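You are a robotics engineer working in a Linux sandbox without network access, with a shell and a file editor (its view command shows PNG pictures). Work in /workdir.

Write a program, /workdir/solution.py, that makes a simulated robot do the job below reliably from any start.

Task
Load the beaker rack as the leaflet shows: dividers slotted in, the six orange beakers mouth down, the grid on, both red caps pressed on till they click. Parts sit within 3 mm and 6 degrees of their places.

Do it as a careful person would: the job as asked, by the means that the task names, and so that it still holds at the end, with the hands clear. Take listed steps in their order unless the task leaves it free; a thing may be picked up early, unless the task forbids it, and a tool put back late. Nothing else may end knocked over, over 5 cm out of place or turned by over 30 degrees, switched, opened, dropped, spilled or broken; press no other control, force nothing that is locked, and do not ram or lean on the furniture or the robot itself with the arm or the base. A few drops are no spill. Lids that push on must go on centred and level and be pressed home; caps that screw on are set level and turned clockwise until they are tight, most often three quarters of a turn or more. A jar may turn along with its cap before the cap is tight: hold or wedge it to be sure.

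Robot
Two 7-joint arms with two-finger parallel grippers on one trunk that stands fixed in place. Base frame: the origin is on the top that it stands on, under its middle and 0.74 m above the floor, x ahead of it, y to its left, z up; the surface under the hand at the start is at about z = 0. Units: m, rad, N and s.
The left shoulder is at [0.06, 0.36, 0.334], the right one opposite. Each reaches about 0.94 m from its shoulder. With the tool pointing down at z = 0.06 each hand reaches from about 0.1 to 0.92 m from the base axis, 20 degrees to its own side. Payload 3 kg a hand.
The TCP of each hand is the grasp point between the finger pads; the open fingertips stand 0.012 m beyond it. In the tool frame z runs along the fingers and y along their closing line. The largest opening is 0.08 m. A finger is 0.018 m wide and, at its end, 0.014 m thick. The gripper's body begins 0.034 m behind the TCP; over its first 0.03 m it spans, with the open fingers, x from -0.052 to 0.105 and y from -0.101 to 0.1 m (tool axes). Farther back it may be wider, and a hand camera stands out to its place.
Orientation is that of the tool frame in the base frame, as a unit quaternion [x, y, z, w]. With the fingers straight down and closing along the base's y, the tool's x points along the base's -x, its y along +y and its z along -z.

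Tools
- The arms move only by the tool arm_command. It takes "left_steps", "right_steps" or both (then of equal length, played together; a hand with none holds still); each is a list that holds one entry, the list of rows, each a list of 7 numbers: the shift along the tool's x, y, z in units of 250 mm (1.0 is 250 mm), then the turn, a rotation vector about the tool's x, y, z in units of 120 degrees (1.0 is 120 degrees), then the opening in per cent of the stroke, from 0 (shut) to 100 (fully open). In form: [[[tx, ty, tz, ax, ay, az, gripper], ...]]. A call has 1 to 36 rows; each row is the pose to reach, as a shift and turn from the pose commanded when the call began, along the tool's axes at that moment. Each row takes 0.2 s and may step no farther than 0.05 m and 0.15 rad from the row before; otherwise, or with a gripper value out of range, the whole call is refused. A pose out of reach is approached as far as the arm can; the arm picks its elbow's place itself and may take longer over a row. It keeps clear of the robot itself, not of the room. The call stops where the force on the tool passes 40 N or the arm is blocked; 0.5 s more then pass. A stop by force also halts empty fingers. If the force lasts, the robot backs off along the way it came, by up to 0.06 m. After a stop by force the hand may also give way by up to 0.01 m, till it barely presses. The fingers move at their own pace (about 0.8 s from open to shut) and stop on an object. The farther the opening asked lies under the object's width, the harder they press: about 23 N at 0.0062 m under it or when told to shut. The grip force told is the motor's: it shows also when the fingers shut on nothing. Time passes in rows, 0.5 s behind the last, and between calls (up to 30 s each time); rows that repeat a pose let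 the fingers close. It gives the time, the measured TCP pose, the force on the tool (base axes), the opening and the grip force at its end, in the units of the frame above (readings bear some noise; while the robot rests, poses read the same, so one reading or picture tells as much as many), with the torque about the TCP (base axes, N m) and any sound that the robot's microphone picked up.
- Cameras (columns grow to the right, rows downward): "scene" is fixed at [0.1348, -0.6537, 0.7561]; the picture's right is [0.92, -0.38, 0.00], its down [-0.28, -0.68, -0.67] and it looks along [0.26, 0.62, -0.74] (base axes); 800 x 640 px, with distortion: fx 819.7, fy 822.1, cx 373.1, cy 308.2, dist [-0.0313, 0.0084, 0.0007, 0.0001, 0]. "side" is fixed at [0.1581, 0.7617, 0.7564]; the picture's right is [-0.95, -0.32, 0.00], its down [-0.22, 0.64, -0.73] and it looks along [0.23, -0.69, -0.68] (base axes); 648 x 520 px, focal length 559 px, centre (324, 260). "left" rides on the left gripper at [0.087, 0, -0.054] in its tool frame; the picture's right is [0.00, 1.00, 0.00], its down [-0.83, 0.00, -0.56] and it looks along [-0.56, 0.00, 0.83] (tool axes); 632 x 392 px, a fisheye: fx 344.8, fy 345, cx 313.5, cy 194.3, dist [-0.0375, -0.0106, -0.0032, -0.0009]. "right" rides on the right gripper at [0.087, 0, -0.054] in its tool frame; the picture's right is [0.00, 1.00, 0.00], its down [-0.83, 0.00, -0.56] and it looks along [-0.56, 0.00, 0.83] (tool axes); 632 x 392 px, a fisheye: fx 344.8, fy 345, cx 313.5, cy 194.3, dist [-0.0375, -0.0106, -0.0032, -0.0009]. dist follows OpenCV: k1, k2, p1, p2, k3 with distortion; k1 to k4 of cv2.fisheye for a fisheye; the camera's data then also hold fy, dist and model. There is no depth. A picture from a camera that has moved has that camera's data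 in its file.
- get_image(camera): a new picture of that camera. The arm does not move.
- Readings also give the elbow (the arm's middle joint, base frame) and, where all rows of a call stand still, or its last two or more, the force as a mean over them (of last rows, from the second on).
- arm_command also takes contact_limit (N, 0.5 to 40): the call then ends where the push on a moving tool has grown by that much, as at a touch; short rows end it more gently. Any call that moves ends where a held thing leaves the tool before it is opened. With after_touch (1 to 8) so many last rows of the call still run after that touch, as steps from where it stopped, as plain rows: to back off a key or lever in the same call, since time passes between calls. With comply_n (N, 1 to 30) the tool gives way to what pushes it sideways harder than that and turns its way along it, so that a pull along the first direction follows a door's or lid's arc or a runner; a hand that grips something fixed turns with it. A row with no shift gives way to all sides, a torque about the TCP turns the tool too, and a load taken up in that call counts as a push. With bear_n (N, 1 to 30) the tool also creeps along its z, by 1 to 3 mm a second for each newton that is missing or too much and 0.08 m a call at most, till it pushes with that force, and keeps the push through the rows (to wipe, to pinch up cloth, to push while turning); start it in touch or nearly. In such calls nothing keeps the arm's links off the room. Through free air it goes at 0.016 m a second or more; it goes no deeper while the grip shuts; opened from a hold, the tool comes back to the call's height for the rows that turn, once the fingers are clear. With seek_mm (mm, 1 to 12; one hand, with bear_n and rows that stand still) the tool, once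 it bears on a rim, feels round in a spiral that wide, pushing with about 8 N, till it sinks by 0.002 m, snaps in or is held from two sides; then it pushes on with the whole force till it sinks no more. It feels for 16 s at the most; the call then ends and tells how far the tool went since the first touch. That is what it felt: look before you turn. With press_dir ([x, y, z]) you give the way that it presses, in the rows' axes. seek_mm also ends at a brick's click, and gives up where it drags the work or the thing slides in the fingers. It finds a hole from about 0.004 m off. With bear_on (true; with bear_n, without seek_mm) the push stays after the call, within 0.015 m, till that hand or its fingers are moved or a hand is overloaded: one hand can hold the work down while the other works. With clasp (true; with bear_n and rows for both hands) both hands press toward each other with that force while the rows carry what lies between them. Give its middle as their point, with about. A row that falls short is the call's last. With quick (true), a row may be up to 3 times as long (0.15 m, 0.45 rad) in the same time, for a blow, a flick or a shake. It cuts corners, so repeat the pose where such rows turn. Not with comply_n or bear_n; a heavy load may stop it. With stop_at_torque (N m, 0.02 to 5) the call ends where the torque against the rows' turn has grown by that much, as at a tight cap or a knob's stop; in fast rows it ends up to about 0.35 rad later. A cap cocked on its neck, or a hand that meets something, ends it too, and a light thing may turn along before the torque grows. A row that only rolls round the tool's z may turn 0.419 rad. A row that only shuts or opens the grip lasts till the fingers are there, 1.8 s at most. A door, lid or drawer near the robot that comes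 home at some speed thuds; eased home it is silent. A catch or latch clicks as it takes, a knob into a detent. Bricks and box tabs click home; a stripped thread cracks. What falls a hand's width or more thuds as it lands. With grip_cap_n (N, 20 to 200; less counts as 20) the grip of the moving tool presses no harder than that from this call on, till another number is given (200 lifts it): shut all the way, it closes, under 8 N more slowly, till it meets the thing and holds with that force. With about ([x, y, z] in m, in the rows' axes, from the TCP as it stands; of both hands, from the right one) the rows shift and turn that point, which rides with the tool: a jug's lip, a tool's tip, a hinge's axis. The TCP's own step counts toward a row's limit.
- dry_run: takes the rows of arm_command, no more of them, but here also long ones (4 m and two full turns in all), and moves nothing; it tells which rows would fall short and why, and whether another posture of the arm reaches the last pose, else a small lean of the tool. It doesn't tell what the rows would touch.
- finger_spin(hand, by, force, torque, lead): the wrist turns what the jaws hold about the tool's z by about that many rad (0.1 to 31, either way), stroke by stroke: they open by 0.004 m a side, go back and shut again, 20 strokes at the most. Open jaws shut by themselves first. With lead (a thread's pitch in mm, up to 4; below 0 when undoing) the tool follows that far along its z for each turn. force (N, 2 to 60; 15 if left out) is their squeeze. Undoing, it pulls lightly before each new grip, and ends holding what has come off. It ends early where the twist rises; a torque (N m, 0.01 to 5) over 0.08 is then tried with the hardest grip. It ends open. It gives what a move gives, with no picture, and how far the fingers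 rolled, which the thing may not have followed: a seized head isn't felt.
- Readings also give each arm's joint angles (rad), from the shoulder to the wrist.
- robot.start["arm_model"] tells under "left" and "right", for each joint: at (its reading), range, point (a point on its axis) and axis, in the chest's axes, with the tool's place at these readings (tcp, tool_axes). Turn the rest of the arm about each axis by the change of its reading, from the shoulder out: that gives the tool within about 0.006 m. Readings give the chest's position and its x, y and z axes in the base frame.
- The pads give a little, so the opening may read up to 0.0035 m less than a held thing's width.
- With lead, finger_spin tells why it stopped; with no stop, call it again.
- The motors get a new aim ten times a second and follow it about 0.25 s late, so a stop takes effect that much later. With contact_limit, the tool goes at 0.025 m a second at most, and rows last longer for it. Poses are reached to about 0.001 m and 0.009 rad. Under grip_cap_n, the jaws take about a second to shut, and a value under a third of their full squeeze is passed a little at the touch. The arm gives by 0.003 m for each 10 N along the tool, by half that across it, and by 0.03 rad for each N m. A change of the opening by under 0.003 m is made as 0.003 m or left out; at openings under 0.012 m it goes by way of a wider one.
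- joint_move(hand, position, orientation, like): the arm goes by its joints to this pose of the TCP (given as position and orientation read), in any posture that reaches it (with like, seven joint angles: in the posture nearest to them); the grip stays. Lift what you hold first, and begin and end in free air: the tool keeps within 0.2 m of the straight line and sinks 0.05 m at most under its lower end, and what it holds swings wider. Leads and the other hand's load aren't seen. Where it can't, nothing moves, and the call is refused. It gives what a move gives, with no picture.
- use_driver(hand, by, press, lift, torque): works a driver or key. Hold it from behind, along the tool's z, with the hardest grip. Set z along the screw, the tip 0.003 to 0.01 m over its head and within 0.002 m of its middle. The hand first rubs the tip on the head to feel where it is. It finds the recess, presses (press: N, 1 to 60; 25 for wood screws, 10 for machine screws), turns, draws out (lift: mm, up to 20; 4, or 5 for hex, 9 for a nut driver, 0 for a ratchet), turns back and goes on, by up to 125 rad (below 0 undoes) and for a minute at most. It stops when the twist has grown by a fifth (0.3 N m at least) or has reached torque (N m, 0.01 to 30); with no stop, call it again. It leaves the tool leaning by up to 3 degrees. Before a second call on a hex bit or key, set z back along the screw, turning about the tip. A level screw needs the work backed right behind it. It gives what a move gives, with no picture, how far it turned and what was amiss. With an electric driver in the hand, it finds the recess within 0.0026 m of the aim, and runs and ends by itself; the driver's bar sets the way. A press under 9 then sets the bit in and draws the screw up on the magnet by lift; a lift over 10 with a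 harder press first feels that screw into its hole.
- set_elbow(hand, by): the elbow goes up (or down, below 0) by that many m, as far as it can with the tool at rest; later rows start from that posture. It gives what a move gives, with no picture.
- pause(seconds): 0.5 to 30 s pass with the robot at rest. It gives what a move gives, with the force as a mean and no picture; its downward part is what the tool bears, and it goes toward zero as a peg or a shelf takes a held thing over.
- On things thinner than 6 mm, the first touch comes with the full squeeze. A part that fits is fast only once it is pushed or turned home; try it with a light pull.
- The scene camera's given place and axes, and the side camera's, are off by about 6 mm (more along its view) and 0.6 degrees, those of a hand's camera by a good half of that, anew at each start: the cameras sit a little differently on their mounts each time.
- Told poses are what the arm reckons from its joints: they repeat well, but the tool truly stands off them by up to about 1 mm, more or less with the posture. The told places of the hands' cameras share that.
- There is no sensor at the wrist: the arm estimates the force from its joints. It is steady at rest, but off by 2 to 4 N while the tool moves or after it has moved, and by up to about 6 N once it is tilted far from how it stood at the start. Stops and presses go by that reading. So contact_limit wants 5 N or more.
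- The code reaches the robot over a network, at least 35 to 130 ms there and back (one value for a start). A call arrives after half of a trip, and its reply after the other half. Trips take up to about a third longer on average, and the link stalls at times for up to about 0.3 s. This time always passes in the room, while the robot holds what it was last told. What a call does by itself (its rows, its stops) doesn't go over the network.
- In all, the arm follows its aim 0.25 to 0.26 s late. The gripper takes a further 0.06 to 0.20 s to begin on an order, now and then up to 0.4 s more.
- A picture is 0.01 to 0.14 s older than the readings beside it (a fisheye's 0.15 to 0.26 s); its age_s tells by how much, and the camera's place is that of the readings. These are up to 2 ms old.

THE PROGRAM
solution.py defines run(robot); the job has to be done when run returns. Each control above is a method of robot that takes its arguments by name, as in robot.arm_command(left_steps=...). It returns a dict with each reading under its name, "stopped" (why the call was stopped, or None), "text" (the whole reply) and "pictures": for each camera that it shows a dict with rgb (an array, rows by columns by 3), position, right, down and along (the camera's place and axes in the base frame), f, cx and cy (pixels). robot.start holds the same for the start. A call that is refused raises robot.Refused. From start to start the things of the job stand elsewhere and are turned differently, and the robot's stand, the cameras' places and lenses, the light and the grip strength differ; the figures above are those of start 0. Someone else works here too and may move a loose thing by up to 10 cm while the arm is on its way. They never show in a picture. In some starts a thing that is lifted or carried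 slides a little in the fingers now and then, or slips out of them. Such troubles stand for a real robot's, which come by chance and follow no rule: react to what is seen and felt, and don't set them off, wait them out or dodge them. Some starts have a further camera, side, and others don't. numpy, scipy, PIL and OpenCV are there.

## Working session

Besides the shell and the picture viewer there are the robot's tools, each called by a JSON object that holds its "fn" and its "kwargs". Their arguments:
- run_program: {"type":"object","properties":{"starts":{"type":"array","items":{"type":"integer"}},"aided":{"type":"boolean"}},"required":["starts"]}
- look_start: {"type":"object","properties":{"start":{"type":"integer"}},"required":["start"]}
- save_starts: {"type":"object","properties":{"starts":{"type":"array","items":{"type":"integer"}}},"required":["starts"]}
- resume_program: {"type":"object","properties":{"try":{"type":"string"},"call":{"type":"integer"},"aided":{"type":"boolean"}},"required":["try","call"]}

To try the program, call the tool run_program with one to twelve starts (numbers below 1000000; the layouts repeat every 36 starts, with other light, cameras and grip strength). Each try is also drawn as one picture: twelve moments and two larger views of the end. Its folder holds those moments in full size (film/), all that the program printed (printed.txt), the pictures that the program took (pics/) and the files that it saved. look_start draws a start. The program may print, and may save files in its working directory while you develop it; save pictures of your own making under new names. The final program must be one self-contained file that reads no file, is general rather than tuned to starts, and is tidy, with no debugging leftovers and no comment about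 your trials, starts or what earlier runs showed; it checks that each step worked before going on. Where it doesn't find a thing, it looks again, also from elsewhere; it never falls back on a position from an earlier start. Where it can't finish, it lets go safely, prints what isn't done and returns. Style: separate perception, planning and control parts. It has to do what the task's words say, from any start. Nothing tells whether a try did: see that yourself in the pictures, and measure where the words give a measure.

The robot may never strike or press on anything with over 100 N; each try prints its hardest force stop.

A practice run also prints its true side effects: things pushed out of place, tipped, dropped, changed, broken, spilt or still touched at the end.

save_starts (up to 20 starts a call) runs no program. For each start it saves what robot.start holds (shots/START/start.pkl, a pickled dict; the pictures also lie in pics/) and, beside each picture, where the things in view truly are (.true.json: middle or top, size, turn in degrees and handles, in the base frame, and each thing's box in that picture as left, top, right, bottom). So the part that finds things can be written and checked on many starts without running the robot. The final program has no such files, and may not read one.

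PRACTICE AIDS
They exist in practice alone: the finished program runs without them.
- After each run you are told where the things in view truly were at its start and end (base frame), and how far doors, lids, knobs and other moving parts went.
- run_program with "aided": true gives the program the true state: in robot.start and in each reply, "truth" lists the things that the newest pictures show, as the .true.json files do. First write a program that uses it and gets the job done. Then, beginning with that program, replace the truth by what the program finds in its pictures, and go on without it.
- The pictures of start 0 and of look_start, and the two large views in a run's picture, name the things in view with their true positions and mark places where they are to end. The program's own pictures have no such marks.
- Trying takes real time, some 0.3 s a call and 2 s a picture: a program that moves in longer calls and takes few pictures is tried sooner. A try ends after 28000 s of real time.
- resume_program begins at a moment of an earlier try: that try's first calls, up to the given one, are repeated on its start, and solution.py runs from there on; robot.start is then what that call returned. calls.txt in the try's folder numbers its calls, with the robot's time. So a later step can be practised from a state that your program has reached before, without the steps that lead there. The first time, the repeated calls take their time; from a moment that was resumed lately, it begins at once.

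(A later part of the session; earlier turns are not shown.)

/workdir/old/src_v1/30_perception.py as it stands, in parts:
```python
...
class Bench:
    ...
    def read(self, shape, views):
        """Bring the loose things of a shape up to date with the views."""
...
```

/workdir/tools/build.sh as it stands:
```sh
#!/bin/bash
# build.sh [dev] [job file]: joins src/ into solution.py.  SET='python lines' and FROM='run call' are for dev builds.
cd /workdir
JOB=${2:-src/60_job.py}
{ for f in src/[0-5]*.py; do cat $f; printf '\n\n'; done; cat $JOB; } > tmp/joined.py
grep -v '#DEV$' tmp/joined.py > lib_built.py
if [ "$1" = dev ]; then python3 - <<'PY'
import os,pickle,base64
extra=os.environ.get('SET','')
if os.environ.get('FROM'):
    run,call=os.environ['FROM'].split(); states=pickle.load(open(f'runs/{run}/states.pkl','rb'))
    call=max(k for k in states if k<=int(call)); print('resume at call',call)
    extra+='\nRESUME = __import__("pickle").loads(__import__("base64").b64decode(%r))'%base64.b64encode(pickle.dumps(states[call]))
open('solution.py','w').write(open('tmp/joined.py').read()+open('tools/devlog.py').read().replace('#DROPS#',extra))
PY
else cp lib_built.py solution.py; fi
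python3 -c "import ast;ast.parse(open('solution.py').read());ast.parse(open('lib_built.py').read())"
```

{"fn": "run_program", "kwargs": {"starts": [269,270,271,272,273,274,275,276,277,278,280,281]}}

```text
start 269: the program ran to its end; ended at 1030 s after 498 calls; force stops 0; side effects: none; picture: runs/040_start269/film.png
truly, at the start (base frame, m): 
truly, at the end (base frame, m): small blue beaker rack middle [0.249, 0.01, 0.057], turned -173.0 degrees; long divider middle [0.249, 0.01, 0.036], turned -173.0 degrees; short divider middle [0.283, 0.014, 0.036], turned -83.0 degrees; short divider middle [0.215, 0.006, 0.036], turned -83.0 degrees; orange beaker middle [0.312, 0.052, 0.048], turned -79.0 degrees; orange beaker middle [0.179, 0.036, 0.048], turned 102.0 degrees; orange beaker middle [0.254, -0.023, 0.048], turned 150.0 degrees; orange beaker middle [0.246, 0.044, 0.048], turned 43.0 degrees; orange beaker middle [0.185, -0.032, 0.048], turned 51.0 degrees; orange beaker middle [0.32, -0.015, 0.048], turned 169.0 degrees; hold-down grid middle [0.249, 0.01, 0.105], turned 7.0 degrees; red locking cap middle [0.136, -0.003, 0.107], turned 61.0 degrees; red locking cap middle [0.361, 0.023, 0.107], turned -146.0 degrees; spacer sleeve middle [0.315, 0.595, 0.015], turned 0.0 degrees; black thumb nut middle [0.373, 0.595, 0.009], turned 0.0 degrees; knurled brass nozzle middle [0.431, 0.595, 0.02], turned 0.0 degrees
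The rack is loaded.

start 270: the program ran to its end; ended at 1037 s after 491 calls; force stops 0; side effects: none; picture: runs/040_start270/film.png
truly, at the start (base frame, m): 
truly, at the end (base frame, m): small blue beaker rack middle [0.263, -0.039, 0.057], turned -75.0 degrees; long divider middle [0.262, -0.039, 0.036], turned -75.0 degrees; short divider middle [0.272, -0.071, 0.036], turned -165.0 degrees; short divider middle [0.253, -0.007, 0.036], turned 15.0 degrees; orange beaker middle [0.279, 0.036, 0.048], turned 129.0 degrees; orange beaker middle [0.295, -0.029, 0.048], turned 139.0 degrees; orange beaker middle [0.212, 0.017, 0.048], turned -180.0 degrees; orange beaker middle [0.229, -0.048, 0.048], turned 5.0 degrees; orange beaker middle [0.312, -0.096, 0.048], turned 69.0 degrees; orange beaker middle [0.247, -0.113, 0.048], turned -57.0 degrees; hold-down grid middle [0.262, -0.039, 0.105], turned 105.0 degrees; red locking cap middle [0.233, 0.07, 0.107], turned 95.0 degrees; red locking cap middle [0.292, -0.148, 0.107], turned 152.0 degrees; steel rinse arm middle [0.36, 0.465, 0.007], turned 0.0 degrees; spray arm leaflet middle [0.654, 0.77, 0.133], turned -90.0 degrees
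The rack is loaded.

start 271: the program ran to its end; ended at 1125 s after 523 calls; force stops 0; side effects: none; picture: runs/040_start271/film.png
truly, at the start (base frame, m): 
truly, at the end (base frame, m): small blue beaker rack middle [0.261, 0.011, 0.057], turned -146.0 degrees; long divider middle [0.261, 0.011, 0.036], turned -146.0 degrees; short divider middle [0.233, -0.008, 0.036], turned -56.0 degrees; short divider middle [0.29, 0.029, 0.036], turned -56.0 degrees; orange beaker middle [0.186, 0.0, 0.048], turned -23.0 degrees; orange beaker middle [0.243, 0.038, 0.048], turned -84.0 degrees; orange beaker middle [0.28, -0.018, 0.048], turned -128.0 degrees; orange beaker middle [0.297, 0.078, 0.048], turned 103.0 degrees; orange beaker middle [0.335, 0.022, 0.048], turned 98.0 degrees; orange beaker middle [0.225, -0.056, 0.048], turned 100.0 degrees; hold-down grid middle [0.261, 0.011, 0.105], turned 34.0 degrees; red locking cap middle [0.355, 0.074, 0.107], turned -51.0 degrees; red locking cap middle [0.168, -0.053, 0.107], turned 85.0 degrees; spacer sleeve middle [0.315, 0.595, 0.015], turned 0.0 degrees; black thumb nut middle [0.373, 0.595, 0.009], turned 0.0 degrees; knurled brass nozzle middle [0.431, 0.595, 0.02], turned 0.0 degrees
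The rack is loaded.

start 272: the program ran to its end; ended at 1144 s after 550 calls; force stops 0; side effects: none; picture: runs/040_start272/film.png
truly, at the start (base frame, m): 
truly, at the end (base frame, m): small blue beaker rack middle [0.276, -0.035, 0.057], turned -126.0 degrees; long divider middle [0.276, -0.035, 0.036], turned -126.0 degrees; short divider middle [0.296, -0.007, 0.036], turned 144.0 degrees; short divider middle [0.256, -0.063, 0.036], turned -36.0 degrees; orange beaker middle [0.263, -0.11, 0.048], turned 112.0 degrees; orange beaker middle [0.249, -0.015, 0.048], turned 110.0 degrees; orange beaker middle [0.208, -0.071, 0.048], turned 122.0 degrees; orange beaker middle [0.304, -0.056, 0.048], turned 13.0 degrees; orange beaker middle [0.343, 0.0, 0.048], turned -81.0 degrees; orange beaker middle [0.288, 0.04, 0.048], turned 64.0 degrees; hold-down grid middle [0.276, -0.036, 0.105], turned 54.0 degrees; red locking cap middle [0.342, 0.056, 0.107], turned -5.0 degrees; red locking cap middle [0.21, -0.127, 0.107], turned 87.0 degrees; spacer sleeve middle [0.315, 0.545, 0.015], turned 0.0 degrees; black thumb nut middle [0.373, 0.545, 0.009], turned 0.0 degrees; knurled brass nozzle middle [0.431, 0.545, 0.02], turned 0.0 degrees
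The rack is loaded.

start 273: the program ran to its end; ended at 1118 s after 517 calls; force stops 0; side effects: none; picture: runs/040_start273/film.png
truly, at the start (base frame, m): 
truly, at the end (base frame, m): small blue beaker rack middle [0.273, -0.053, 0.057], turned 12.0 degrees; long divider middle [0.273, -0.053, 0.036], turned 12.0 degrees; short divider middle [0.24, -0.061, 0.036], turned 102.0 degrees; short divider middle [0.307, -0.046, 0.036], turned -78.0 degrees; orange beaker middle [0.347, -0.073, 0.048], turned 130.0 degrees; orange beaker middle [0.332, -0.006, 0.048], turned 127.0 degrees; orange beaker middle [0.2, -0.035, 0.048], turned -73.0 degrees; orange beaker middle [0.266, -0.021, 0.048], turned -9.0 degrees; orange beaker middle [0.28, -0.085, 0.048], turned 39.0 degrees; orange beaker middle [0.213, -0.101, 0.048], turned 35.0 degrees; hold-down grid middle [0.274, -0.054, 0.105], turned -168.0 degrees; red locking cap middle [0.384, -0.029, 0.107], turned 147.0 degrees; red locking cap middle [0.163, -0.077, 0.107], turned -69.0 degrees; grey wash arm middle [0.255, 0.72, 0.011], turned -90.0 degrees; spacer sleeve middle [0.315, 0.495, 0.015], turned 0.0 degrees; black thumb nut middle [0.373, 0.495, 0.009], turned 0.0 degrees
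The rack is loaded.

start 274: the program ran to its end; ended at 1195 s after 612 calls; force stops 0; side effects: none; picture: runs/040_start274/film.png
truly, at the start (base frame, m): 
truly, at the end (base frame, m): small blue beaker rack middle [0.183, 0.074, 0.056], turned 99.0 degrees; long divider middle [0.183, 0.074, 0.035], turned -81.0 degrees; short divider middle [0.188, 0.041, 0.035], turned 9.0 degrees; short divider middle [0.178, 0.108, 0.035], turned 8.0 degrees; orange beaker middle [0.228, 0.011, 0.048], turned -8.0 degrees; orange beaker middle [0.206, 0.146, 0.048], turned -88.0 degrees; orange beaker middle [0.217, 0.079, 0.048], turned 33.0 degrees; orange beaker middle [0.138, 0.136, 0.046], turned -134.0 degrees; orange beaker middle [0.149, 0.069, 0.046], turned -81.0 degrees; orange beaker middle [0.159, 0.003, 0.047], turned -16.0 degrees; hold-down grid middle [0.181, 0.074, 0.104], turned 99.0 degrees; red locking cap middle [0.165, 0.186, 0.106], turned -121.0 degrees; red locking cap middle [0.199, -0.038, 0.106], turned -6.0 degrees; spacer sleeve middle [0.315, 0.595, 0.015], turned 0.0 degrees; black thumb nut middle [0.373, 0.595, 0.009], turned 0.0 degrees; knurled brass nozzle middle [0.431, 0.595, 0.02], turned 0.0 degrees
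The rack is loaded.

start 275: the program ran to its end; ended at 1067 s after 496 calls; force stops 0; side effects: none; picture: runs/040_start275/film.png
truly, at the start (base frame, m): small blue beaker rack middle [0.319, -0.119, 0.057], turned -90.0 degrees; long divider middle [0.335, 0.078, 0.036], turned 0.0 degrees; short divider middle [0.335, 0.13, 0.036], turned 0.0 degrees; short divider middle [0.335, 0.182, 0.036], turned 0.0 degrees; orange beaker middle [0.177, -0.194, 0.04], turned -8.0 degrees; orange beaker middle [0.253, -0.344, 0.04], turned -13.0 degrees; orange beaker middle [0.363, -0.321, 0.04], turned 6.0 degrees; orange beaker middle [0.283, -0.437, 0.04], turned -21.0 degrees; orange beaker middle [0.462, -0.293, 0.04], turned 16.0 degrees; orange beaker middle [0.459, -0.386, 0.04], turned -31.0 degrees; hold-down grid middle [0.477, -0.105, 0.014], turned -92.0 degrees; red locking cap middle [0.476, 0.195, 0.01], turned -151.0 degrees; red locking cap middle [0.539, 0.097, 0.01], turned -128.0 degrees; beaker rack leaflet middle [0.649, -0.239, 0.133], turned -90.0 degrees
truly, at the end (base frame, m): 
The rack is loaded.

start 276: the program ran to its end; ended at 1038 s after 516 calls; force stops 0; side effects: none; picture: runs/040_start276/film.png
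truly, at the start (base frame, m): 
truly, at the end (base frame, m): small blue beaker rack middle [0.218, -0.016, 0.057], turned 87.0 degrees; long divider middle [0.219, -0.016, 0.036], turned -92.0 degrees; short divider middle [0.218, -0.05, 0.036], turned -2.0 degrees; short divider middle [0.22, 0.018, 0.036], turned -3.0 degrees; orange beaker middle [0.255, 0.051, 0.049], turned 142.0 degrees; orange beaker middle [0.253, -0.017, 0.049], turned 102.0 degrees; orange beaker middle [0.181, -0.082, 0.046], turned -40.0 degrees; orange beaker middle [0.185, -0.014, 0.047], turned -48.0 degrees; orange beaker middle [0.249, -0.085, 0.049], turned -14.0 degrees; orange beaker middle [0.187, 0.054, 0.047], turned 174.0 degrees; hold-down grid middle [0.216, -0.016, 0.105], turned 88.0 degrees; red locking cap middle [0.222, 0.097, 0.107], turned -128.0 degrees; red locking cap middle [0.211, -0.129, 0.107], turned 88.0 degrees; spacer sleeve middle [0.315, 0.545, 0.015], turned 0.0 degrees; black thumb nut middle [0.373, 0.545, 0.009], turned 0.0 degrees; knurled brass nozzle middle [0.431, 0.545, 0.02], turned 0.0 degrees
The rack is loaded.

start 277: the program ran to its end; ended at 1128 s after 534 calls; force stops 0; side effects: none; picture: runs/040_start277/film.png
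truly, at the start (base frame, m): 
truly, at the end (base frame, m): small blue beaker rack middle [0.211, 0.015, 0.057], turned -43.0 degrees; long divider middle [0.211, 0.015, 0.036], turned -43.0 degrees; short divider middle [0.186, 0.039, 0.035], turned -133.0 degrees; short divider middle [0.235, -0.008, 0.036], turned 47.0 degrees; orange beaker middle [0.183, 0.086, 0.047], turned -39.0 degrees; orange beaker middle [0.234, 0.039, 0.048], turned -170.0 degrees; orange beaker middle [0.188, -0.01, 0.047], turned 23.0 degrees; orange beaker middle [0.138, 0.036, 0.046], turned -48.0 degrees; orange beaker middle [0.284, -0.006, 0.049], turned -167.0 degrees; orange beaker middle [0.238, -0.056, 0.048], turned -147.0 degrees; hold-down grid middle [0.209, 0.015, 0.105], turned -43.0 degrees; red locking cap middle [0.293, -0.062, 0.109], turned -2.0 degrees; red locking cap middle [0.127, 0.092, 0.105], turned -50.0 degrees; spacer sleeve middle [0.315, 0.545, 0.015], turned 0.0 degrees; black thumb nut middle [0.373, 0.545, 0.009], turned 0.0 degrees; knurled brass nozzle middle [0.431, 0.545, 0.02], turned 0.0 degrees
The rack is loaded.

start 278: the program ran to its end; ended at 1008 s after 492 calls; force stops 0; side effects: none; picture: runs/040_start278/film.png
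truly, at the start (base frame, m): 
truly, at the end (base frame, m): small blue beaker rack middle [0.215, 0.008, 0.057], turned -80.0 degrees; long divider middle [0.216, 0.008, 0.036], turned -80.0 degrees; short divider middle [0.221, -0.026, 0.036], turned -170.0 degrees; short divider middle [0.21, 0.041, 0.036], turned 10.0 degrees; orange beaker middle [0.182, 0.002, 0.047], turned 135.0 degrees; orange beaker middle [0.17, 0.068, 0.046], turned -28.0 degrees; orange beaker middle [0.248, 0.013, 0.049], turned -59.0 degrees; orange beaker middle [0.236, 0.08, 0.048], turned -12.0 degrees; orange beaker middle [0.193, -0.064, 0.047], turned 125.0 degrees; orange beaker middle [0.26, -0.053, 0.049], turned 88.0 degrees; hold-down grid middle [0.213, 0.008, 0.105], turned -80.0 degrees; red locking cap middle [0.194, 0.119, 0.106], turned -161.0 degrees; red locking cap middle [0.233, -0.104, 0.107], turned -69.0 degrees; spacer sleeve middle [0.315, 0.545, 0.015], turned 0.0 degrees; black thumb nut middle [0.373, 0.545, 0.009], turned 0.0 degrees; knurled brass nozzle middle [0.431, 0.545, 0.02], turned 0.0 degrees
The rack is loaded.

start 280: the program ran to its end; ended at 1168 s after 571 calls; force stops 0; side effects: none; picture: runs/040_start280/film.png
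truly, at the start (base frame, m): 
truly, at the end (base frame, m): small blue beaker rack middle [0.183, -0.025, 0.056], turned -76.0 degrees; long divider middle [0.183, -0.025, 0.035], turned -76.0 degrees; short divider middle [0.192, -0.058, 0.035], turned 14.0 degrees; short divider middle [0.175, 0.007, 0.035], turned 14.0 degrees; orange beaker middle [0.15, -0.033, 0.046], turned -55.0 degrees; orange beaker middle [0.134, 0.031, 0.046], turned -57.0 degrees; orange beaker middle [0.167, -0.1, 0.047], turned -10.0 degrees; orange beaker middle [0.198, 0.049, 0.047], turned 60.0 degrees; orange beaker middle [0.215, -0.017, 0.048], turned 165.0 degrees; orange beaker middle [0.232, -0.083, 0.048], turned 156.0 degrees; hold-down grid middle [0.182, -0.026, 0.104], turned 104.0 degrees; red locking cap middle [0.154, 0.084, 0.106], turned 90.0 degrees; red locking cap middle [0.21, -0.135, 0.107], turned 35.0 degrees; spacer sleeve middle [0.315, 0.545, 0.015], turned 0.0 degrees; black thumb nut middle [0.373, 0.545, 0.009], turned 0.0 degrees; knurled brass nozzle middle [0.431, 0.545, 0.02], turned 0.0 degrees
The rack is loaded.

start 281: the program ran to its end; ended at 1336 s after 636 calls; force stops 0; side effects: none; picture: runs/040_start281/film.png
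truly, at the start (base frame, m): 
truly, at the end (base frame, m): small blue beaker rack middle [0.239, 0.055, 0.057], turned 135.0 degrees; long divider middle [0.239, 0.055, 0.036], turned -45.0 degrees; short divider middle [0.263, 0.03, 0.036], turned -135.0 degrees; short divider middle [0.215, 0.079, 0.036], turned 44.0 degrees; orange beaker middle [0.311, 0.03, 0.048], turned -85.0 degrees; orange beaker middle [0.262, 0.077, 0.048], turned 164.0 degrees; orange beaker middle [0.214, 0.031, 0.048], turned 26.0 degrees; orange beaker middle [0.262, -0.017, 0.048], turned -114.0 degrees; orange beaker middle [0.216, 0.128, 0.048], turned -81.0 degrees; orange beaker middle [0.167, 0.08, 0.048], turned 48.0 degrees; hold-down grid middle [0.239, 0.055, 0.105], turned -45.0 degrees; red locking cap middle [0.159, 0.135, 0.107], turned 22.0 degrees; red locking cap middle [0.318, -0.026, 0.107], turned -16.0 degrees; spacer sleeve middle [0.315, 0.595, 0.015], turned 0.0 degrees; black thumb nut middle [0.373, 0.595, 0.009], turned 0.0 degrees; knurled brass nozzle middle [0.431, 0.595, 0.02], turned 0.0 degrees
The rack is loaded.
```

```bash
cd /workdir; grep -E "SETBACK|Traceback|REFUSED|drag " runs/040_*/notes.txt | sed 's/runs.040_start//; s/.notes.txt//' | cut -c1-110; cp -r src old/src_040; tools/build.sh; wc -l solution.py; awk 'length>120' solution.py | wc -l; grep -n -i -E "note\(|snapshot|#DEV|open\(|pickle|truth|trial|TODO|debug|print\(" solution.py; python -m pyflakes solution.py 2>&1 | head; grep -n "#" solution.py | grep -v "# ====\|# ----" | cut -c1-150
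```

```text
271:#185 SETBACK the beaker does not go in [241.5  39.5 141.2]
272:#169 SETBACK the beaker is lost [ 176.3 -244.7  110.3]
274:#320 SETBACK the beaker is lost [ 443.6 -303.6  113.9]
274:#432 SETBACK the beaker is lost [ 457.2 -185.5  104.4]
277:#389 SETBACK the grid is lost [482.   23.1  51.5]
280:#172 SETBACK the beaker is lost [ 223.5 -338.7  110.7]
281:#71 SETBACK the long divider is lost [333.1 228.  117.4]
281:#164 SETBACK the short divider does not go in [195.3  61.3  76. ]
281:#252 SETBACK the beaker is lost [ 214.5 -266.6  117. ]
2693 solution.py
0
779:def footprint(solids, points, z):
819:                distance = footprint(placed(shape.solids, rest), local, z)
831:            score[footprint(thing.solids, self.points, levels[0]) < 0.015] = 0
1127:            bare |= footprint(thing.solids, plan.points, 0.002) < 0.03
1771:        room = footprint(self.bench.solids(thing), bare, 0.004)
2690:        print(f"Stopped: {reason}.")
2693:    print("Not done: " + "; ".join(job.undone()) if job.undone() else "The rack is loaded.")
python3.13: No module named pyflakes
51:# Geometry
222:# Shapes: the hand, and the parts with their origin in the middle of their foot
318:    levels: tuple               # heights at which its sections tell it from other things
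319:    contrast: tuple = None      # weights of red, green and blue that make it brighter than its ground
320:    creased: bool = True        # whether the edges of its top show against its own sides
321:    symmetry: float = math.pi   # the turn about its z axis that leaves it as it is; 0 if any does
322:    lattice: float = 0.0015     # how deep one can look into its solids
323:    sheet: bool = False         # whether only the edges of the face toward the eye count
324:    mark: "Thing" = None        # what tells which way up it is, where its outline does not
325:    waist: float = 0.0          # the height about which it looks the same turned over
512:# Perception
519:MAT = 0.0027    # how high the rack stands over the table
661:        if shape.sheet:         # its face is darker than its surroundings where it overhangs
682:        self.sheen = 0.004 * np.linalg.norm(self.rows[:, :3], axis=1)   # how far in a round thing's rim may glare
925:            if colour == "pale":        # a face in the shade is as dark as the mat, but it has windows
1212:# Planning
1244:        self.spins = np.zeros((7, 1, 4, 4))     # how each joint's turn moves a point
1248:        self.sense = np.sign(self.axes[0, 2])   # the arms are mirror images of each other
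1405:        for bend in (min(elbow, 2.1), min(elbow, 1.7)):     # with the upper arm upright, a wound shoulder unwinds
1914:# Control
1947:    source: np.ndarray = None   # the pose of the tool when it was taken
1948:    taken: Thing = None         # how it was meant to sit in the fingers
1949:    first: Sighting = None      # how the hand's own camera saw it then
1950:    usual: bool = True          # whether it was taken upright and from above
2193:# The job
2221:        self.lost = {}          # for each shape, where one of its things was last known
2224:        self.attempt = None     # the arm and the pose of its tool in the step under way
```

```bash
cd /workdir; python - <<'E'
import ast,re,collections
src=open('solution.py').read(); t=ast.parse(src)
names=collections.Counter(re.findall(r'[A-Za-z_]\w*',src))
for n in ast.walk(t):
    if isinstance(n,(ast.FunctionDef,ast.ClassDef)) and names[n.name]<2 and not n.name.startswith('__'): print('unused',n.name)
for n in t.body:
    if isinstance(n,ast.Assign):
        for x in ast.walk(n.targets[0]):
            if isinstance(x,ast.Name) and names[x.id]<2: print('unused const',x.id)
for f in ast.walk(t):
    if isinstance(f,ast.FunctionDef):
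        st={x.id for x in ast.walk(f) if isinstance(x,ast.Name) and isinstance(x.ctx,ast.Store)}|{a.arg for a in f.args.args}
        ld={x.id for x in ast.walk(f) if isinstance(x,ast.Name) and isinstance(x.ctx,ast.Load)}
        if st-ld-{'_','self'}: print('unused local',f.name,st-ld-{'_','self'})
E
sed -n '/^# The job/,/def crooked/p' solution.py | sed -n '45,100p'
```

```text
            except Loss as loss:
                self.lose(loss.thing)
                reason = loss
            except Setback as setback:
                if self.attempt:
                    self.planner.shun(*self.attempt)
                reason = setback
            self.attempt = None
        raise GiveUp(reason)

    def lose(self, thing):
        self.bench.replace(thing)
        self.lost[thing.shape] = thing.middle * (1, 1, 0)

    def load(self, shape):
        """Bring all things of a shape into their places; what cannot be found is looked for again last."""
        bench, unfound = self.bench, 0
        for _ in range(STEPS_PER_KIND):
            crooked = self.crooked(shape)
            if not crooked and not bench.vacant(shape):
                return
            self.regain()
            holder = next((hand for hand in self.hands.values() if hand.load), None)
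            if holder:
                self.deliver(holder)
            elif bench.missing(shape) > (unfound if bench.lying(shape) else 0):
                self.search(shape)
                unfound = bench.missing(shape)
            elif crooked:
                self.straighten(crooked[0])
            else:
                self.fetch(shape)
            self.attempt = None
        raise GiveUp(f"there is no getting on with the {shape.name}")

    def crooked(self, shape):
```

```bash
cd /workdir; p(){ awk -v a=$2 -v b=$3 '{k=substr($1,2)+0} k>=a&&k<=b' runs/$1/notes.txt | grep -v confirm | cut -c1-140; echo; }; p 040_start271 168 215; p 039_start252 170 215; p 040_start281 140 195
```

```text
#168 pick right beaker(0.2277 -0.3063 -0.0004 y-0.0 l0.2 s0.99) moved [0.6 -0.6 0.7 -0.2 0.1 -0.0] grip [0.0 0.0 81.0 -0.0 -140.0 -0.0]
#174 gripped 0.0473 17.7
#177   elbow [ 0.6 -0.1  0.3  2.5  0.8  1.1  0.8] [ 0.9 -0.1  0.   2.5  0.8  1.1  0.8] 0.0005373 0.03464
#179   load 66 0.83 [8.7 -0.2 4.6 0.0 7.2 0.2] 18.8
#179   rack 292 0.85 [-0.1 0.2 -0.0 -0.0 -0.0 0.1]
#181   load 66 0.64 [9.4 -0.2 3.4 0.0 7.2 0.2] 19
#181   rack 793 0.89 [0.1 -0.0 -0.0 0.0 0.0 -0.0]
#185     > {'stopped': 'row 5 (right hand): the force on the tool changed b'}
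#185 inserted right True [0.1 0.1 54.8 -0.1 -0.1 -0.4] [-1.3, -1.1, 1.5]
#185 SETBACK the beaker does not go in [241.5  39.5 141.2]
#187   elbow [ 0.9 -0.3  0.3  2.7  1.3  0.3  1.6] [ 1.2 -0.3  0.   2.8  1.2  0.3  1.6] 0.0013 0.0335
#202 measured 3 211 0.88 [-0.6 0.1 2.1 -0.0 -8.7 -0.2]
#202   rocked 0.82 0.81 [0.0 -0.2 -0.2 -0.2 -0.1 0.0]
#202   rack 2096 0.82 [0.0 -0.3 -0.0 0.0 -0.0 -0.0]
#208 inserted right False [0.4 0.2 1.3 0.2 -0.2 -0.3] [-0.4, 0.2, 2.6]
#215   clings 0.51 72

#172 gripped 0.0459 17.7
#176   elbow [ 0.8 -0.1  0.5  2.5 -1.2  0.6 -1.1] [ 1.3 -0.1  0.   2.5 -1.2  0.6 -1.1] 0.001441 0.03423
#178   load 64 0.95 [0.9 -0.2 2.7 0.0 2.3 0.2] 5.5
#178   rack 335 0.9 [-0.0 -0.4 -0.0 0.0 0.0 -0.0]
#180   load 64 0.81 [-10.2 0.1 -5.0 -0.0 -7.5 -0.1] 19.9
#180   rack 750 0.9 [-0.1 0.3 0.0 -0.0 -0.0 0.1]
#185     > {'stopped': 'row 10 (right hand): the force on the tool changed '}
#185 inserted right True [0.5 -0.1 40.6 -0.1 0.0 0.3] [-2.1, -2.4, 1.1]
#185 SETBACK the beaker does not go in [243.4  92.5 132.5]
#201 measured 3 206 1 [-2.1 -0.3 -1.6 0.8 10.9 0.7]
#201   rocked 0.79 0.8 [0.1 0.2 -0.6 0.1 -0.2 -0.0]
#201   rack 2241 0.79 [0.9 0.3 0.0 0.0 0.0 -0.0]
#208 inserted right False [-0.4 0.4 1.5 0.4 -0.1 -0.0] [-0.6, 1.4, -1.4]
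#212   clings 0.41 70

#147 pick left short divider(0.3346 0.3320 0.0079 y179.8 l0.1 s0.93) moved [-0.3 0.2 -0.1 0.1 0.0 0.1] grip [27.0 0.0 50.0 -0.0 -156.0 -0.0]
#153 gripped 0.004 44.2
#155   elbow [ 0.8 -0.4  0.5  2.8 -0.2  0.9 -0.9] [ 1.3 -0.3  0.   2.8 -0.5  1.  -0.7] 0.003697 0.03353
#157   rack 946 0.9 [-0.2 -0.0 0.0 -0.0 -0.0 -0.2]
#159   rack 1869 0.79 [0.1 0.2 0.0 -0.0 0.0 -0.0]
#164     > {'stopped': 'row 14 (left hand): the force on the tool changed b'}
#164 inserted left True [0.1 0.3 18.2 0.0 -0.3 -0.0] [-1.2, 1.1, -1.6]
#164 SETBACK the short divider does not go in [195.3  61.3  76. ]
#181 measured 3 453 0.87 [-9.0 0.1 15.4 -0.2 0.3 0.1]
#181   rocked 0.87 0.87 [0.0 -0.1 -0.2 -0.1 0.0 -0.0]
#181   rack 2579 0.87 [0.7 1.4 -0.0 0.0 0.0 0.9]
#189     > {'stopped': 'row 19 (left hand): the force on the tool changed b'}
#189 inserted left True [-0.4 -0.2 1.2 -0.1 -0.0 -0.2] [0.7, 1.2, 1.0]
```

```bash
cd /workdir; cmp solution.py lib_built.py && md5sum solution.py; cp solution.py old/solution_final_a.py
```

```text
996f5f6897f48500b27dacca1831520a  solution.py
```

{"fn": "run_program", "kwargs": {"starts": [1000,1001,1002,1003,1004,1005,1006,1007,1008,1009,1010,1011]}}

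```text
start 1000: the program ran to its end; ended at 1207 s after 579 calls; force stops 0; side effects: none; picture: runs/041_start1000/film.png
truly, at the start (base frame, m): 
truly, at the end (base frame, m): small blue beaker rack middle [0.181, -0.024, 0.056], turned -77.0 degrees; long divider middle [0.181, -0.024, 0.035], turned -77.0 degrees; short divider middle [0.188, -0.057, 0.035], turned 13.0 degrees; short divider middle [0.173, 0.01, 0.035], turned 13.0 degrees; orange beaker middle [0.199, 0.051, 0.048], turned -68.0 degrees; orange beaker middle [0.132, 0.035, 0.046], turned -108.0 degrees; orange beaker middle [0.213, -0.016, 0.048], turned -112.0 degrees; orange beaker middle [0.148, -0.03, 0.046], turned -2.0 degrees; orange beaker middle [0.229, -0.083, 0.048], turned -169.0 degrees; orange beaker middle [0.162, -0.098, 0.047], turned 93.0 degrees; hold-down grid middle [0.18, -0.024, 0.104], turned 103.0 degrees; red locking cap middle [0.154, 0.086, 0.106], turned -81.0 degrees; red locking cap middle [0.205, -0.134, 0.107], turned -124.0 degrees; spacer sleeve middle [0.315, 0.545, 0.015], turned 0.0 degrees; black thumb nut middle [0.373, 0.545, 0.009], turned 0.0 degrees; knurled brass nozzle middle [0.431, 0.545, 0.02], turned 0.0 degrees
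The rack is loaded.

start 1001: the program ran to its end; ended at 1293 s after 602 calls; force stops 0; side effects: none; picture: runs/041_start1001/film.png
truly, at the start (base frame, m): 
truly, at the end (base frame, m): small blue beaker rack middle [0.241, 0.055, 0.057], turned 135.0 degrees; long divider middle [0.241, 0.055, 0.036], turned -45.0 degrees; short divider middle [0.264, 0.03, 0.036], turned 45.0 degrees; short divider middle [0.217, 0.078, 0.036], turned -135.0 degrees; orange beaker middle [0.313, 0.029, 0.048], turned -56.0 degrees; orange beaker middle [0.264, 0.078, 0.048], turned 165.0 degrees; orange beaker middle [0.217, 0.032, 0.048], turned 26.0 degrees; orange beaker middle [0.265, -0.018, 0.048], turned -72.0 degrees; orange beaker middle [0.169, 0.08, 0.048], turned 28.0 degrees; orange beaker middle [0.217, 0.126, 0.048], turned -21.0 degrees; hold-down grid middle [0.241, 0.055, 0.105], turned -45.0 degrees; red locking cap middle [0.161, 0.135, 0.107], turned 32.0 degrees; red locking cap middle [0.321, -0.025, 0.107], turned -19.0 degrees; spacer sleeve middle [0.315, 0.595, 0.015], turned 0.0 degrees; black thumb nut middle [0.373, 0.595, 0.009], turned 0.0 degrees; knurled brass nozzle middle [0.431, 0.595, 0.02], turned 0.0 degrees
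The rack is loaded.

start 1002: the program ran to its end; ended at 1205 s after 563 calls; force stops 0; side effects: none; picture: runs/041_start1002/film.png
truly, at the start (base frame, m): 
truly, at the end (base frame, m): 
The rack is loaded.

start 1003: the program ran to its end; ended at 1238 s after 592 calls; force stops 0; side effects: none; picture: runs/041_start1003/film.png
truly, at the start (base frame, m): 
truly, at the end (base frame, m): small blue beaker rack middle [0.274, -0.052, 0.057], turned 5.0 degrees; long divider middle [0.275, -0.053, 0.036], turned -175.0 degrees; short divider middle [0.241, -0.056, 0.036], turned -85.0 degrees; short divider middle [0.308, -0.05, 0.036], turned -85.0 degrees; orange beaker middle [0.21, -0.094, 0.048], turned 120.0 degrees; orange beaker middle [0.203, -0.025, 0.048], turned 41.0 degrees; orange beaker middle [0.277, -0.087, 0.048], turned 152.0 degrees; orange beaker middle [0.271, -0.02, 0.048], turned 132.0 degrees; orange beaker middle [0.339, -0.013, 0.048], turned -157.0 degrees; orange beaker middle [0.344, -0.08, 0.048], turned -118.0 degrees; hold-down grid middle [0.275, -0.053, 0.105], turned 6.0 degrees; red locking cap middle [0.162, -0.063, 0.107], turned -178.0 degrees; red locking cap middle [0.387, -0.042, 0.107], turned 36.0 degrees; spacer sleeve middle [0.315, 0.545, 0.015], turned 0.0 degrees; black thumb nut middle [0.373, 0.545, 0.009], turned 0.0 degrees; knurled brass nozzle middle [0.431, 0.545, 0.02], turned 0.0 degrees
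The rack is loaded.

start 1004: the program ran to its end; ended at 1174 s after 577 calls; force stops 0; side effects: none; picture: runs/041_start1004/film.png
truly, at the start (base frame, m): 
truly, at the end (base frame, m): small blue beaker rack middle [0.229, -0.198, 0.057], turned 106.0 degrees; long divider middle [0.229, -0.198, 0.036], turned 106.0 degrees; short divider middle [0.22, -0.166, 0.036], turned 16.0 degrees; short divider middle [0.238, -0.231, 0.036], turned 16.0 degrees; orange beaker middle [0.215, -0.273, 0.048], turned 124.0 degrees; orange beaker middle [0.262, -0.189, 0.048], turned -159.0 degrees; orange beaker middle [0.281, -0.254, 0.048], turned -16.0 degrees; orange beaker middle [0.243, -0.123, 0.048], turned -1.0 degrees; orange beaker middle [0.178, -0.142, 0.048], turned 71.0 degrees; orange beaker middle [0.196, -0.206, 0.048], turned 71.0 degrees; hold-down grid middle [0.229, -0.198, 0.105], turned -74.0 degrees; red locking cap middle [0.26, -0.307, 0.107], turned -155.0 degrees; red locking cap middle [0.198, -0.089, 0.107], turned -92.0 degrees; grey wash arm middle [0.255, 0.57, 0.011], turned -90.0 degrees; spray arm leaflet middle [0.654, 0.57, 0.133], turned -90.0 degrees
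The rack is loaded.

start 1005: the program ran to its end; ended at 1223 s after 601 calls; force stops 0; side effects: none; picture: runs/041_start1005/film.png
truly, at the start (base frame, m): 
truly, at the end (base frame, m): small blue beaker rack middle [0.262, -0.03, 0.057], turned 65.0 degrees; long divider middle [0.261, -0.03, 0.036], turned -115.0 degrees; short divider middle [0.247, -0.061, 0.036], turned -25.0 degrees; short divider middle [0.276, 0.001, 0.036], turned -26.0 degrees; orange beaker middle [0.202, -0.076, 0.048], turned -119.0 degrees; orange beaker middle [0.26, 0.045, 0.048], turned -161.0 degrees; orange beaker middle [0.263, -0.106, 0.048], turned -76.0 degrees; orange beaker middle [0.23, -0.017, 0.048], turned 111.0 degrees; orange beaker middle [0.292, -0.045, 0.048], turned 14.0 degrees; orange beaker middle [0.321, 0.018, 0.048], turned -35.0 degrees; hold-down grid middle [0.261, -0.031, 0.105], turned -116.0 degrees; red locking cap middle [0.213, -0.132, 0.107], turned 107.0 degrees; red locking cap middle [0.31, 0.072, 0.107], turned 35.0 degrees; spacer sleeve middle [0.315, 0.545, 0.015], turned 0.0 degrees; black thumb nut middle [0.373, 0.545, 0.009], turned 0.0 degrees; knurled brass nozzle middle [0.431, 0.545, 0.02], turned 0.0 degrees
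The rack is loaded.

start 1006: the program ran to its end; ended at 1475 s after 720 calls; force stops 0; side effects: none; picture: runs/041_start1006/film.png
truly, at the start (base frame, m): 
truly, at the end (base frame, m): small blue beaker rack middle [0.264, -0.234, 0.057], turned -103.0 degrees; long divider middle [0.264, -0.234, 0.036], turned 77.0 degrees; short divider middle [0.272, -0.201, 0.036], turned -13.0 degrees; short divider middle [0.257, -0.267, 0.036], turned -14.0 degrees; orange beaker middle [0.248, -0.159, 0.048], turned -155.0 degrees; orange beaker middle [0.216, -0.293, 0.048], turned 101.0 degrees; orange beaker middle [0.282, -0.308, 0.048], turned 37.0 degrees; orange beaker middle [0.298, -0.241, 0.048], turned 68.0 degrees; orange beaker middle [0.232, -0.226, 0.048], turned 60.0 degrees; orange beaker middle [0.313, -0.176, 0.048], turned 25.0 degrees; hold-down grid middle [0.264, -0.235, 0.105], turned -103.0 degrees; red locking cap middle [0.29, -0.124, 0.107], turned 123.0 degrees; red locking cap middle [0.238, -0.344, 0.107], turned -41.0 degrees; grey wash arm middle [0.255, 0.57, 0.011], turned -90.0 degrees; spray arm leaflet middle [0.654, 0.57, 0.133], turned -90.0 degrees
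The rack is loaded.

start 1007: the program ran to its end; ended at 1096 s after 518 calls; force stops 0; side effects: none; picture: runs/041_start1007/film.png
truly, at the start (base frame, m): small blue beaker rack middle [0.2, -0.004, 0.056], turned 56.0 degrees; long divider middle [0.335, 0.178, 0.036], turned 0.0 degrees; short divider middle [0.335, 0.23, 0.036], turned 0.0 degrees; short divider middle [0.335, 0.282, 0.036], turned 0.0 degrees; orange beaker middle [0.266, -0.212, 0.04], turned 3.0 degrees; orange beaker middle [0.132, -0.229, 0.04], turned -23.0 degrees; orange beaker middle [0.349, -0.216, 0.04], turned -4.0 degrees; orange beaker middle [0.332, -0.342, 0.04], turned -27.0 degrees; orange beaker middle [0.486, -0.215, 0.04], turned 30.0 degrees; orange beaker middle [0.466, -0.326, 0.04], turned -29.0 degrees; hold-down grid middle [0.475, -0.02, 0.014], turned -90.0 degrees; red locking cap middle [0.233, 0.288, 0.01], turned -3.0 degrees; red locking cap middle [0.45, 0.302, 0.01], turned -73.0 degrees; beaker rack leaflet middle [0.648, -0.101, 0.133], turned -92.0 degrees; knurled brass nozzle middle [0.479, 0.545, 0.02], turned 0.0 degrees
truly, at the end (base frame, m): small blue beaker rack middle [0.2, -0.004, 0.056], turned 56.0 degrees; long divider middle [0.201, -0.004, 0.035], turned -124.0 degrees; short divider middle [0.182, -0.033, 0.035], turned -34.0 degrees; short divider middle [0.22, 0.024, 0.036], turned -34.0 degrees; orange beaker middle [0.228, -0.023, 0.048], turned -21.0 degrees; orange beaker middle [0.172, 0.014, 0.047], turned -77.0 degrees; orange beaker middle [0.209, 0.071, 0.048], turned 103.0 degrees; orange beaker middle [0.134, -0.042, 0.046], turned 169.0 degrees; orange beaker middle [0.266,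 0.033, 0.049], turned -54.0 degrees; orange beaker middle [0.189, -0.079, 0.047], turned 36.0 degrees; hold-down grid middle [0.198, -0.005, 0.104], turned 56.0 degrees; red locking cap middle [0.136, -0.098, 0.105], turned -7.0 degrees; red locking cap middle [0.262, 0.089, 0.108], turned -146.0 degrees; spacer sleeve middle [0.315, 0.545, 0.015], turned 0.0 degrees; black thumb nut middle [0.373, 0.545, 0.009], turned 0.0 degrees; knurled brass nozzle middle [0.431, 0.545, 0.02], turned 0.0 degrees
The rack is loaded.

start 1008: the program ran to its end; ended at 1401 s after 652 calls; force stops 0; side effects: none; picture: runs/041_start1008/film.png
truly, at the start (base frame, m): 
truly, at the end (base frame, m): small blue beaker rack middle [0.221, 0.066, 0.057], turned 136.0 degrees; long divider middle [0.222, 0.066, 0.036], turned 136.0 degrees; short divider middle [0.246, 0.042, 0.036], turned 46.0 degrees; short divider middle [0.197, 0.089, 0.035], turned -134.0 degrees; orange beaker middle [0.148, 0.089, 0.046], turned -113.0 degrees; orange beaker middle [0.245, 0.091, 0.049], turned -149.0 degrees; orange beaker middle [0.293, 0.043, 0.05], turned -36.0 degrees; orange beaker middle [0.198, 0.042, 0.047], turned 36.0 degrees; orange beaker middle [0.197, 0.137, 0.047], turned -49.0 degrees; orange beaker middle [0.245, -0.006, 0.049], turned 19.0 degrees; hold-down grid middle [0.219, 0.066, 0.105], turned -44.0 degrees; red locking cap middle [0.301, -0.013, 0.109], turned 167.0 degrees; red locking cap middle [0.139, 0.144, 0.105], turned -157.0 degrees; spacer sleeve middle [0.315, 0.595, 0.015], turned 0.0 degrees; black thumb nut middle [0.373, 0.595, 0.009], turned 0.0 degrees; knurled brass nozzle middle [0.431, 0.595, 0.02], turned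 0.0 degrees
The rack is loaded.

start 1009: the program ran to its end; ended at 1174 s after 594 calls; force stops 0; side effects: none; picture: runs/041_start1009/film.png
truly, at the start (base frame, m): 
truly, at the end (base frame, m): 
The rack is loaded.

start 1010: the program ran to its end; ended at 1129 s after 541 calls; force stops 0; side effects: none; picture: runs/041_start1010/film.png
truly, at the start (base frame, m): 
truly, at the end (base frame, m): small blue beaker rack middle [0.205, -0.068, 0.057], turned 4.0 degrees; long divider middle [0.205, -0.068, 0.036], turned 4.0 degrees; short divider middle [0.24, -0.066, 0.036], turned -86.0 degrees; short divider middle [0.172, -0.071, 0.035], turned -86.0 degrees; orange beaker middle [0.14, -0.108, 0.046], turned -23.0 degrees; orange beaker middle [0.276, -0.098, 0.049], turned 136.0 degrees; orange beaker middle [0.135, -0.039, 0.046], turned -5.0 degrees; orange beaker middle [0.271, -0.031, 0.049], turned 136.0 degrees; orange beaker middle [0.208, -0.103, 0.048], turned 12.0 degrees; orange beaker middle [0.204, -0.033, 0.048], turned 18.0 degrees; hold-down grid middle [0.204, -0.069, 0.105], turned 4.0 degrees; red locking cap middle [0.091, -0.077, 0.104], turned 120.0 degrees; red locking cap middle [0.317, -0.06, 0.109], turned 62.0 degrees; spacer sleeve middle [0.315, 0.545, 0.015], turned 0.0 degrees; black thumb nut middle [0.373, 0.545, 0.009], turned 0.0 degrees; knurled brass nozzle middle [0.431, 0.545, 0.02], turned 0.0 degrees
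The rack is loaded.

start 1011: the program ran to its end; ended at 1253 s after 595 calls; force stops 0; side effects: none; picture: runs/041_start1011/film.png
truly, at the start (base frame, m): 
truly, at the end (base frame, m): small blue beaker rack middle [0.171, 0.031, 0.057], turned 106.0 degrees; long divider middle [0.171, 0.031, 0.036], turned -74.0 degrees; short divider middle [0.162, 0.064, 0.036], turned 16.0 degrees; short divider middle [0.18, -0.001, 0.036], turned 16.0 degrees; orange beaker middle [0.139, 0.021, 0.047], turned 69.0 degrees; orange beaker middle [0.119, 0.087, 0.046], turned -118.0 degrees; orange beaker middle [0.221, -0.025, 0.049], turned -17.0 degrees; orange beaker middle [0.184, 0.106, 0.048], turned 172.0 degrees; orange beaker middle [0.203, 0.04, 0.049], turned -117.0 degrees; orange beaker middle [0.157, -0.043, 0.048], turned 51.0 degrees; hold-down grid middle [0.169, 0.032, 0.105], turned -74.0 degrees; red locking cap middle [0.2, -0.078, 0.108], turned 46.0 degrees; red locking cap middle [0.138, 0.14, 0.106], turned -158.0 degrees; knurled brass nozzle middle [0.381, 0.595, 0.02], turned 0.0 degrees; black thumb nut middle [0.323, 0.595, 0.009], turned 0.0 degrees; spacer sleeve middle [0.265, 0.595, 0.015], turned 0.0 degrees
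The rack is loaded.
```

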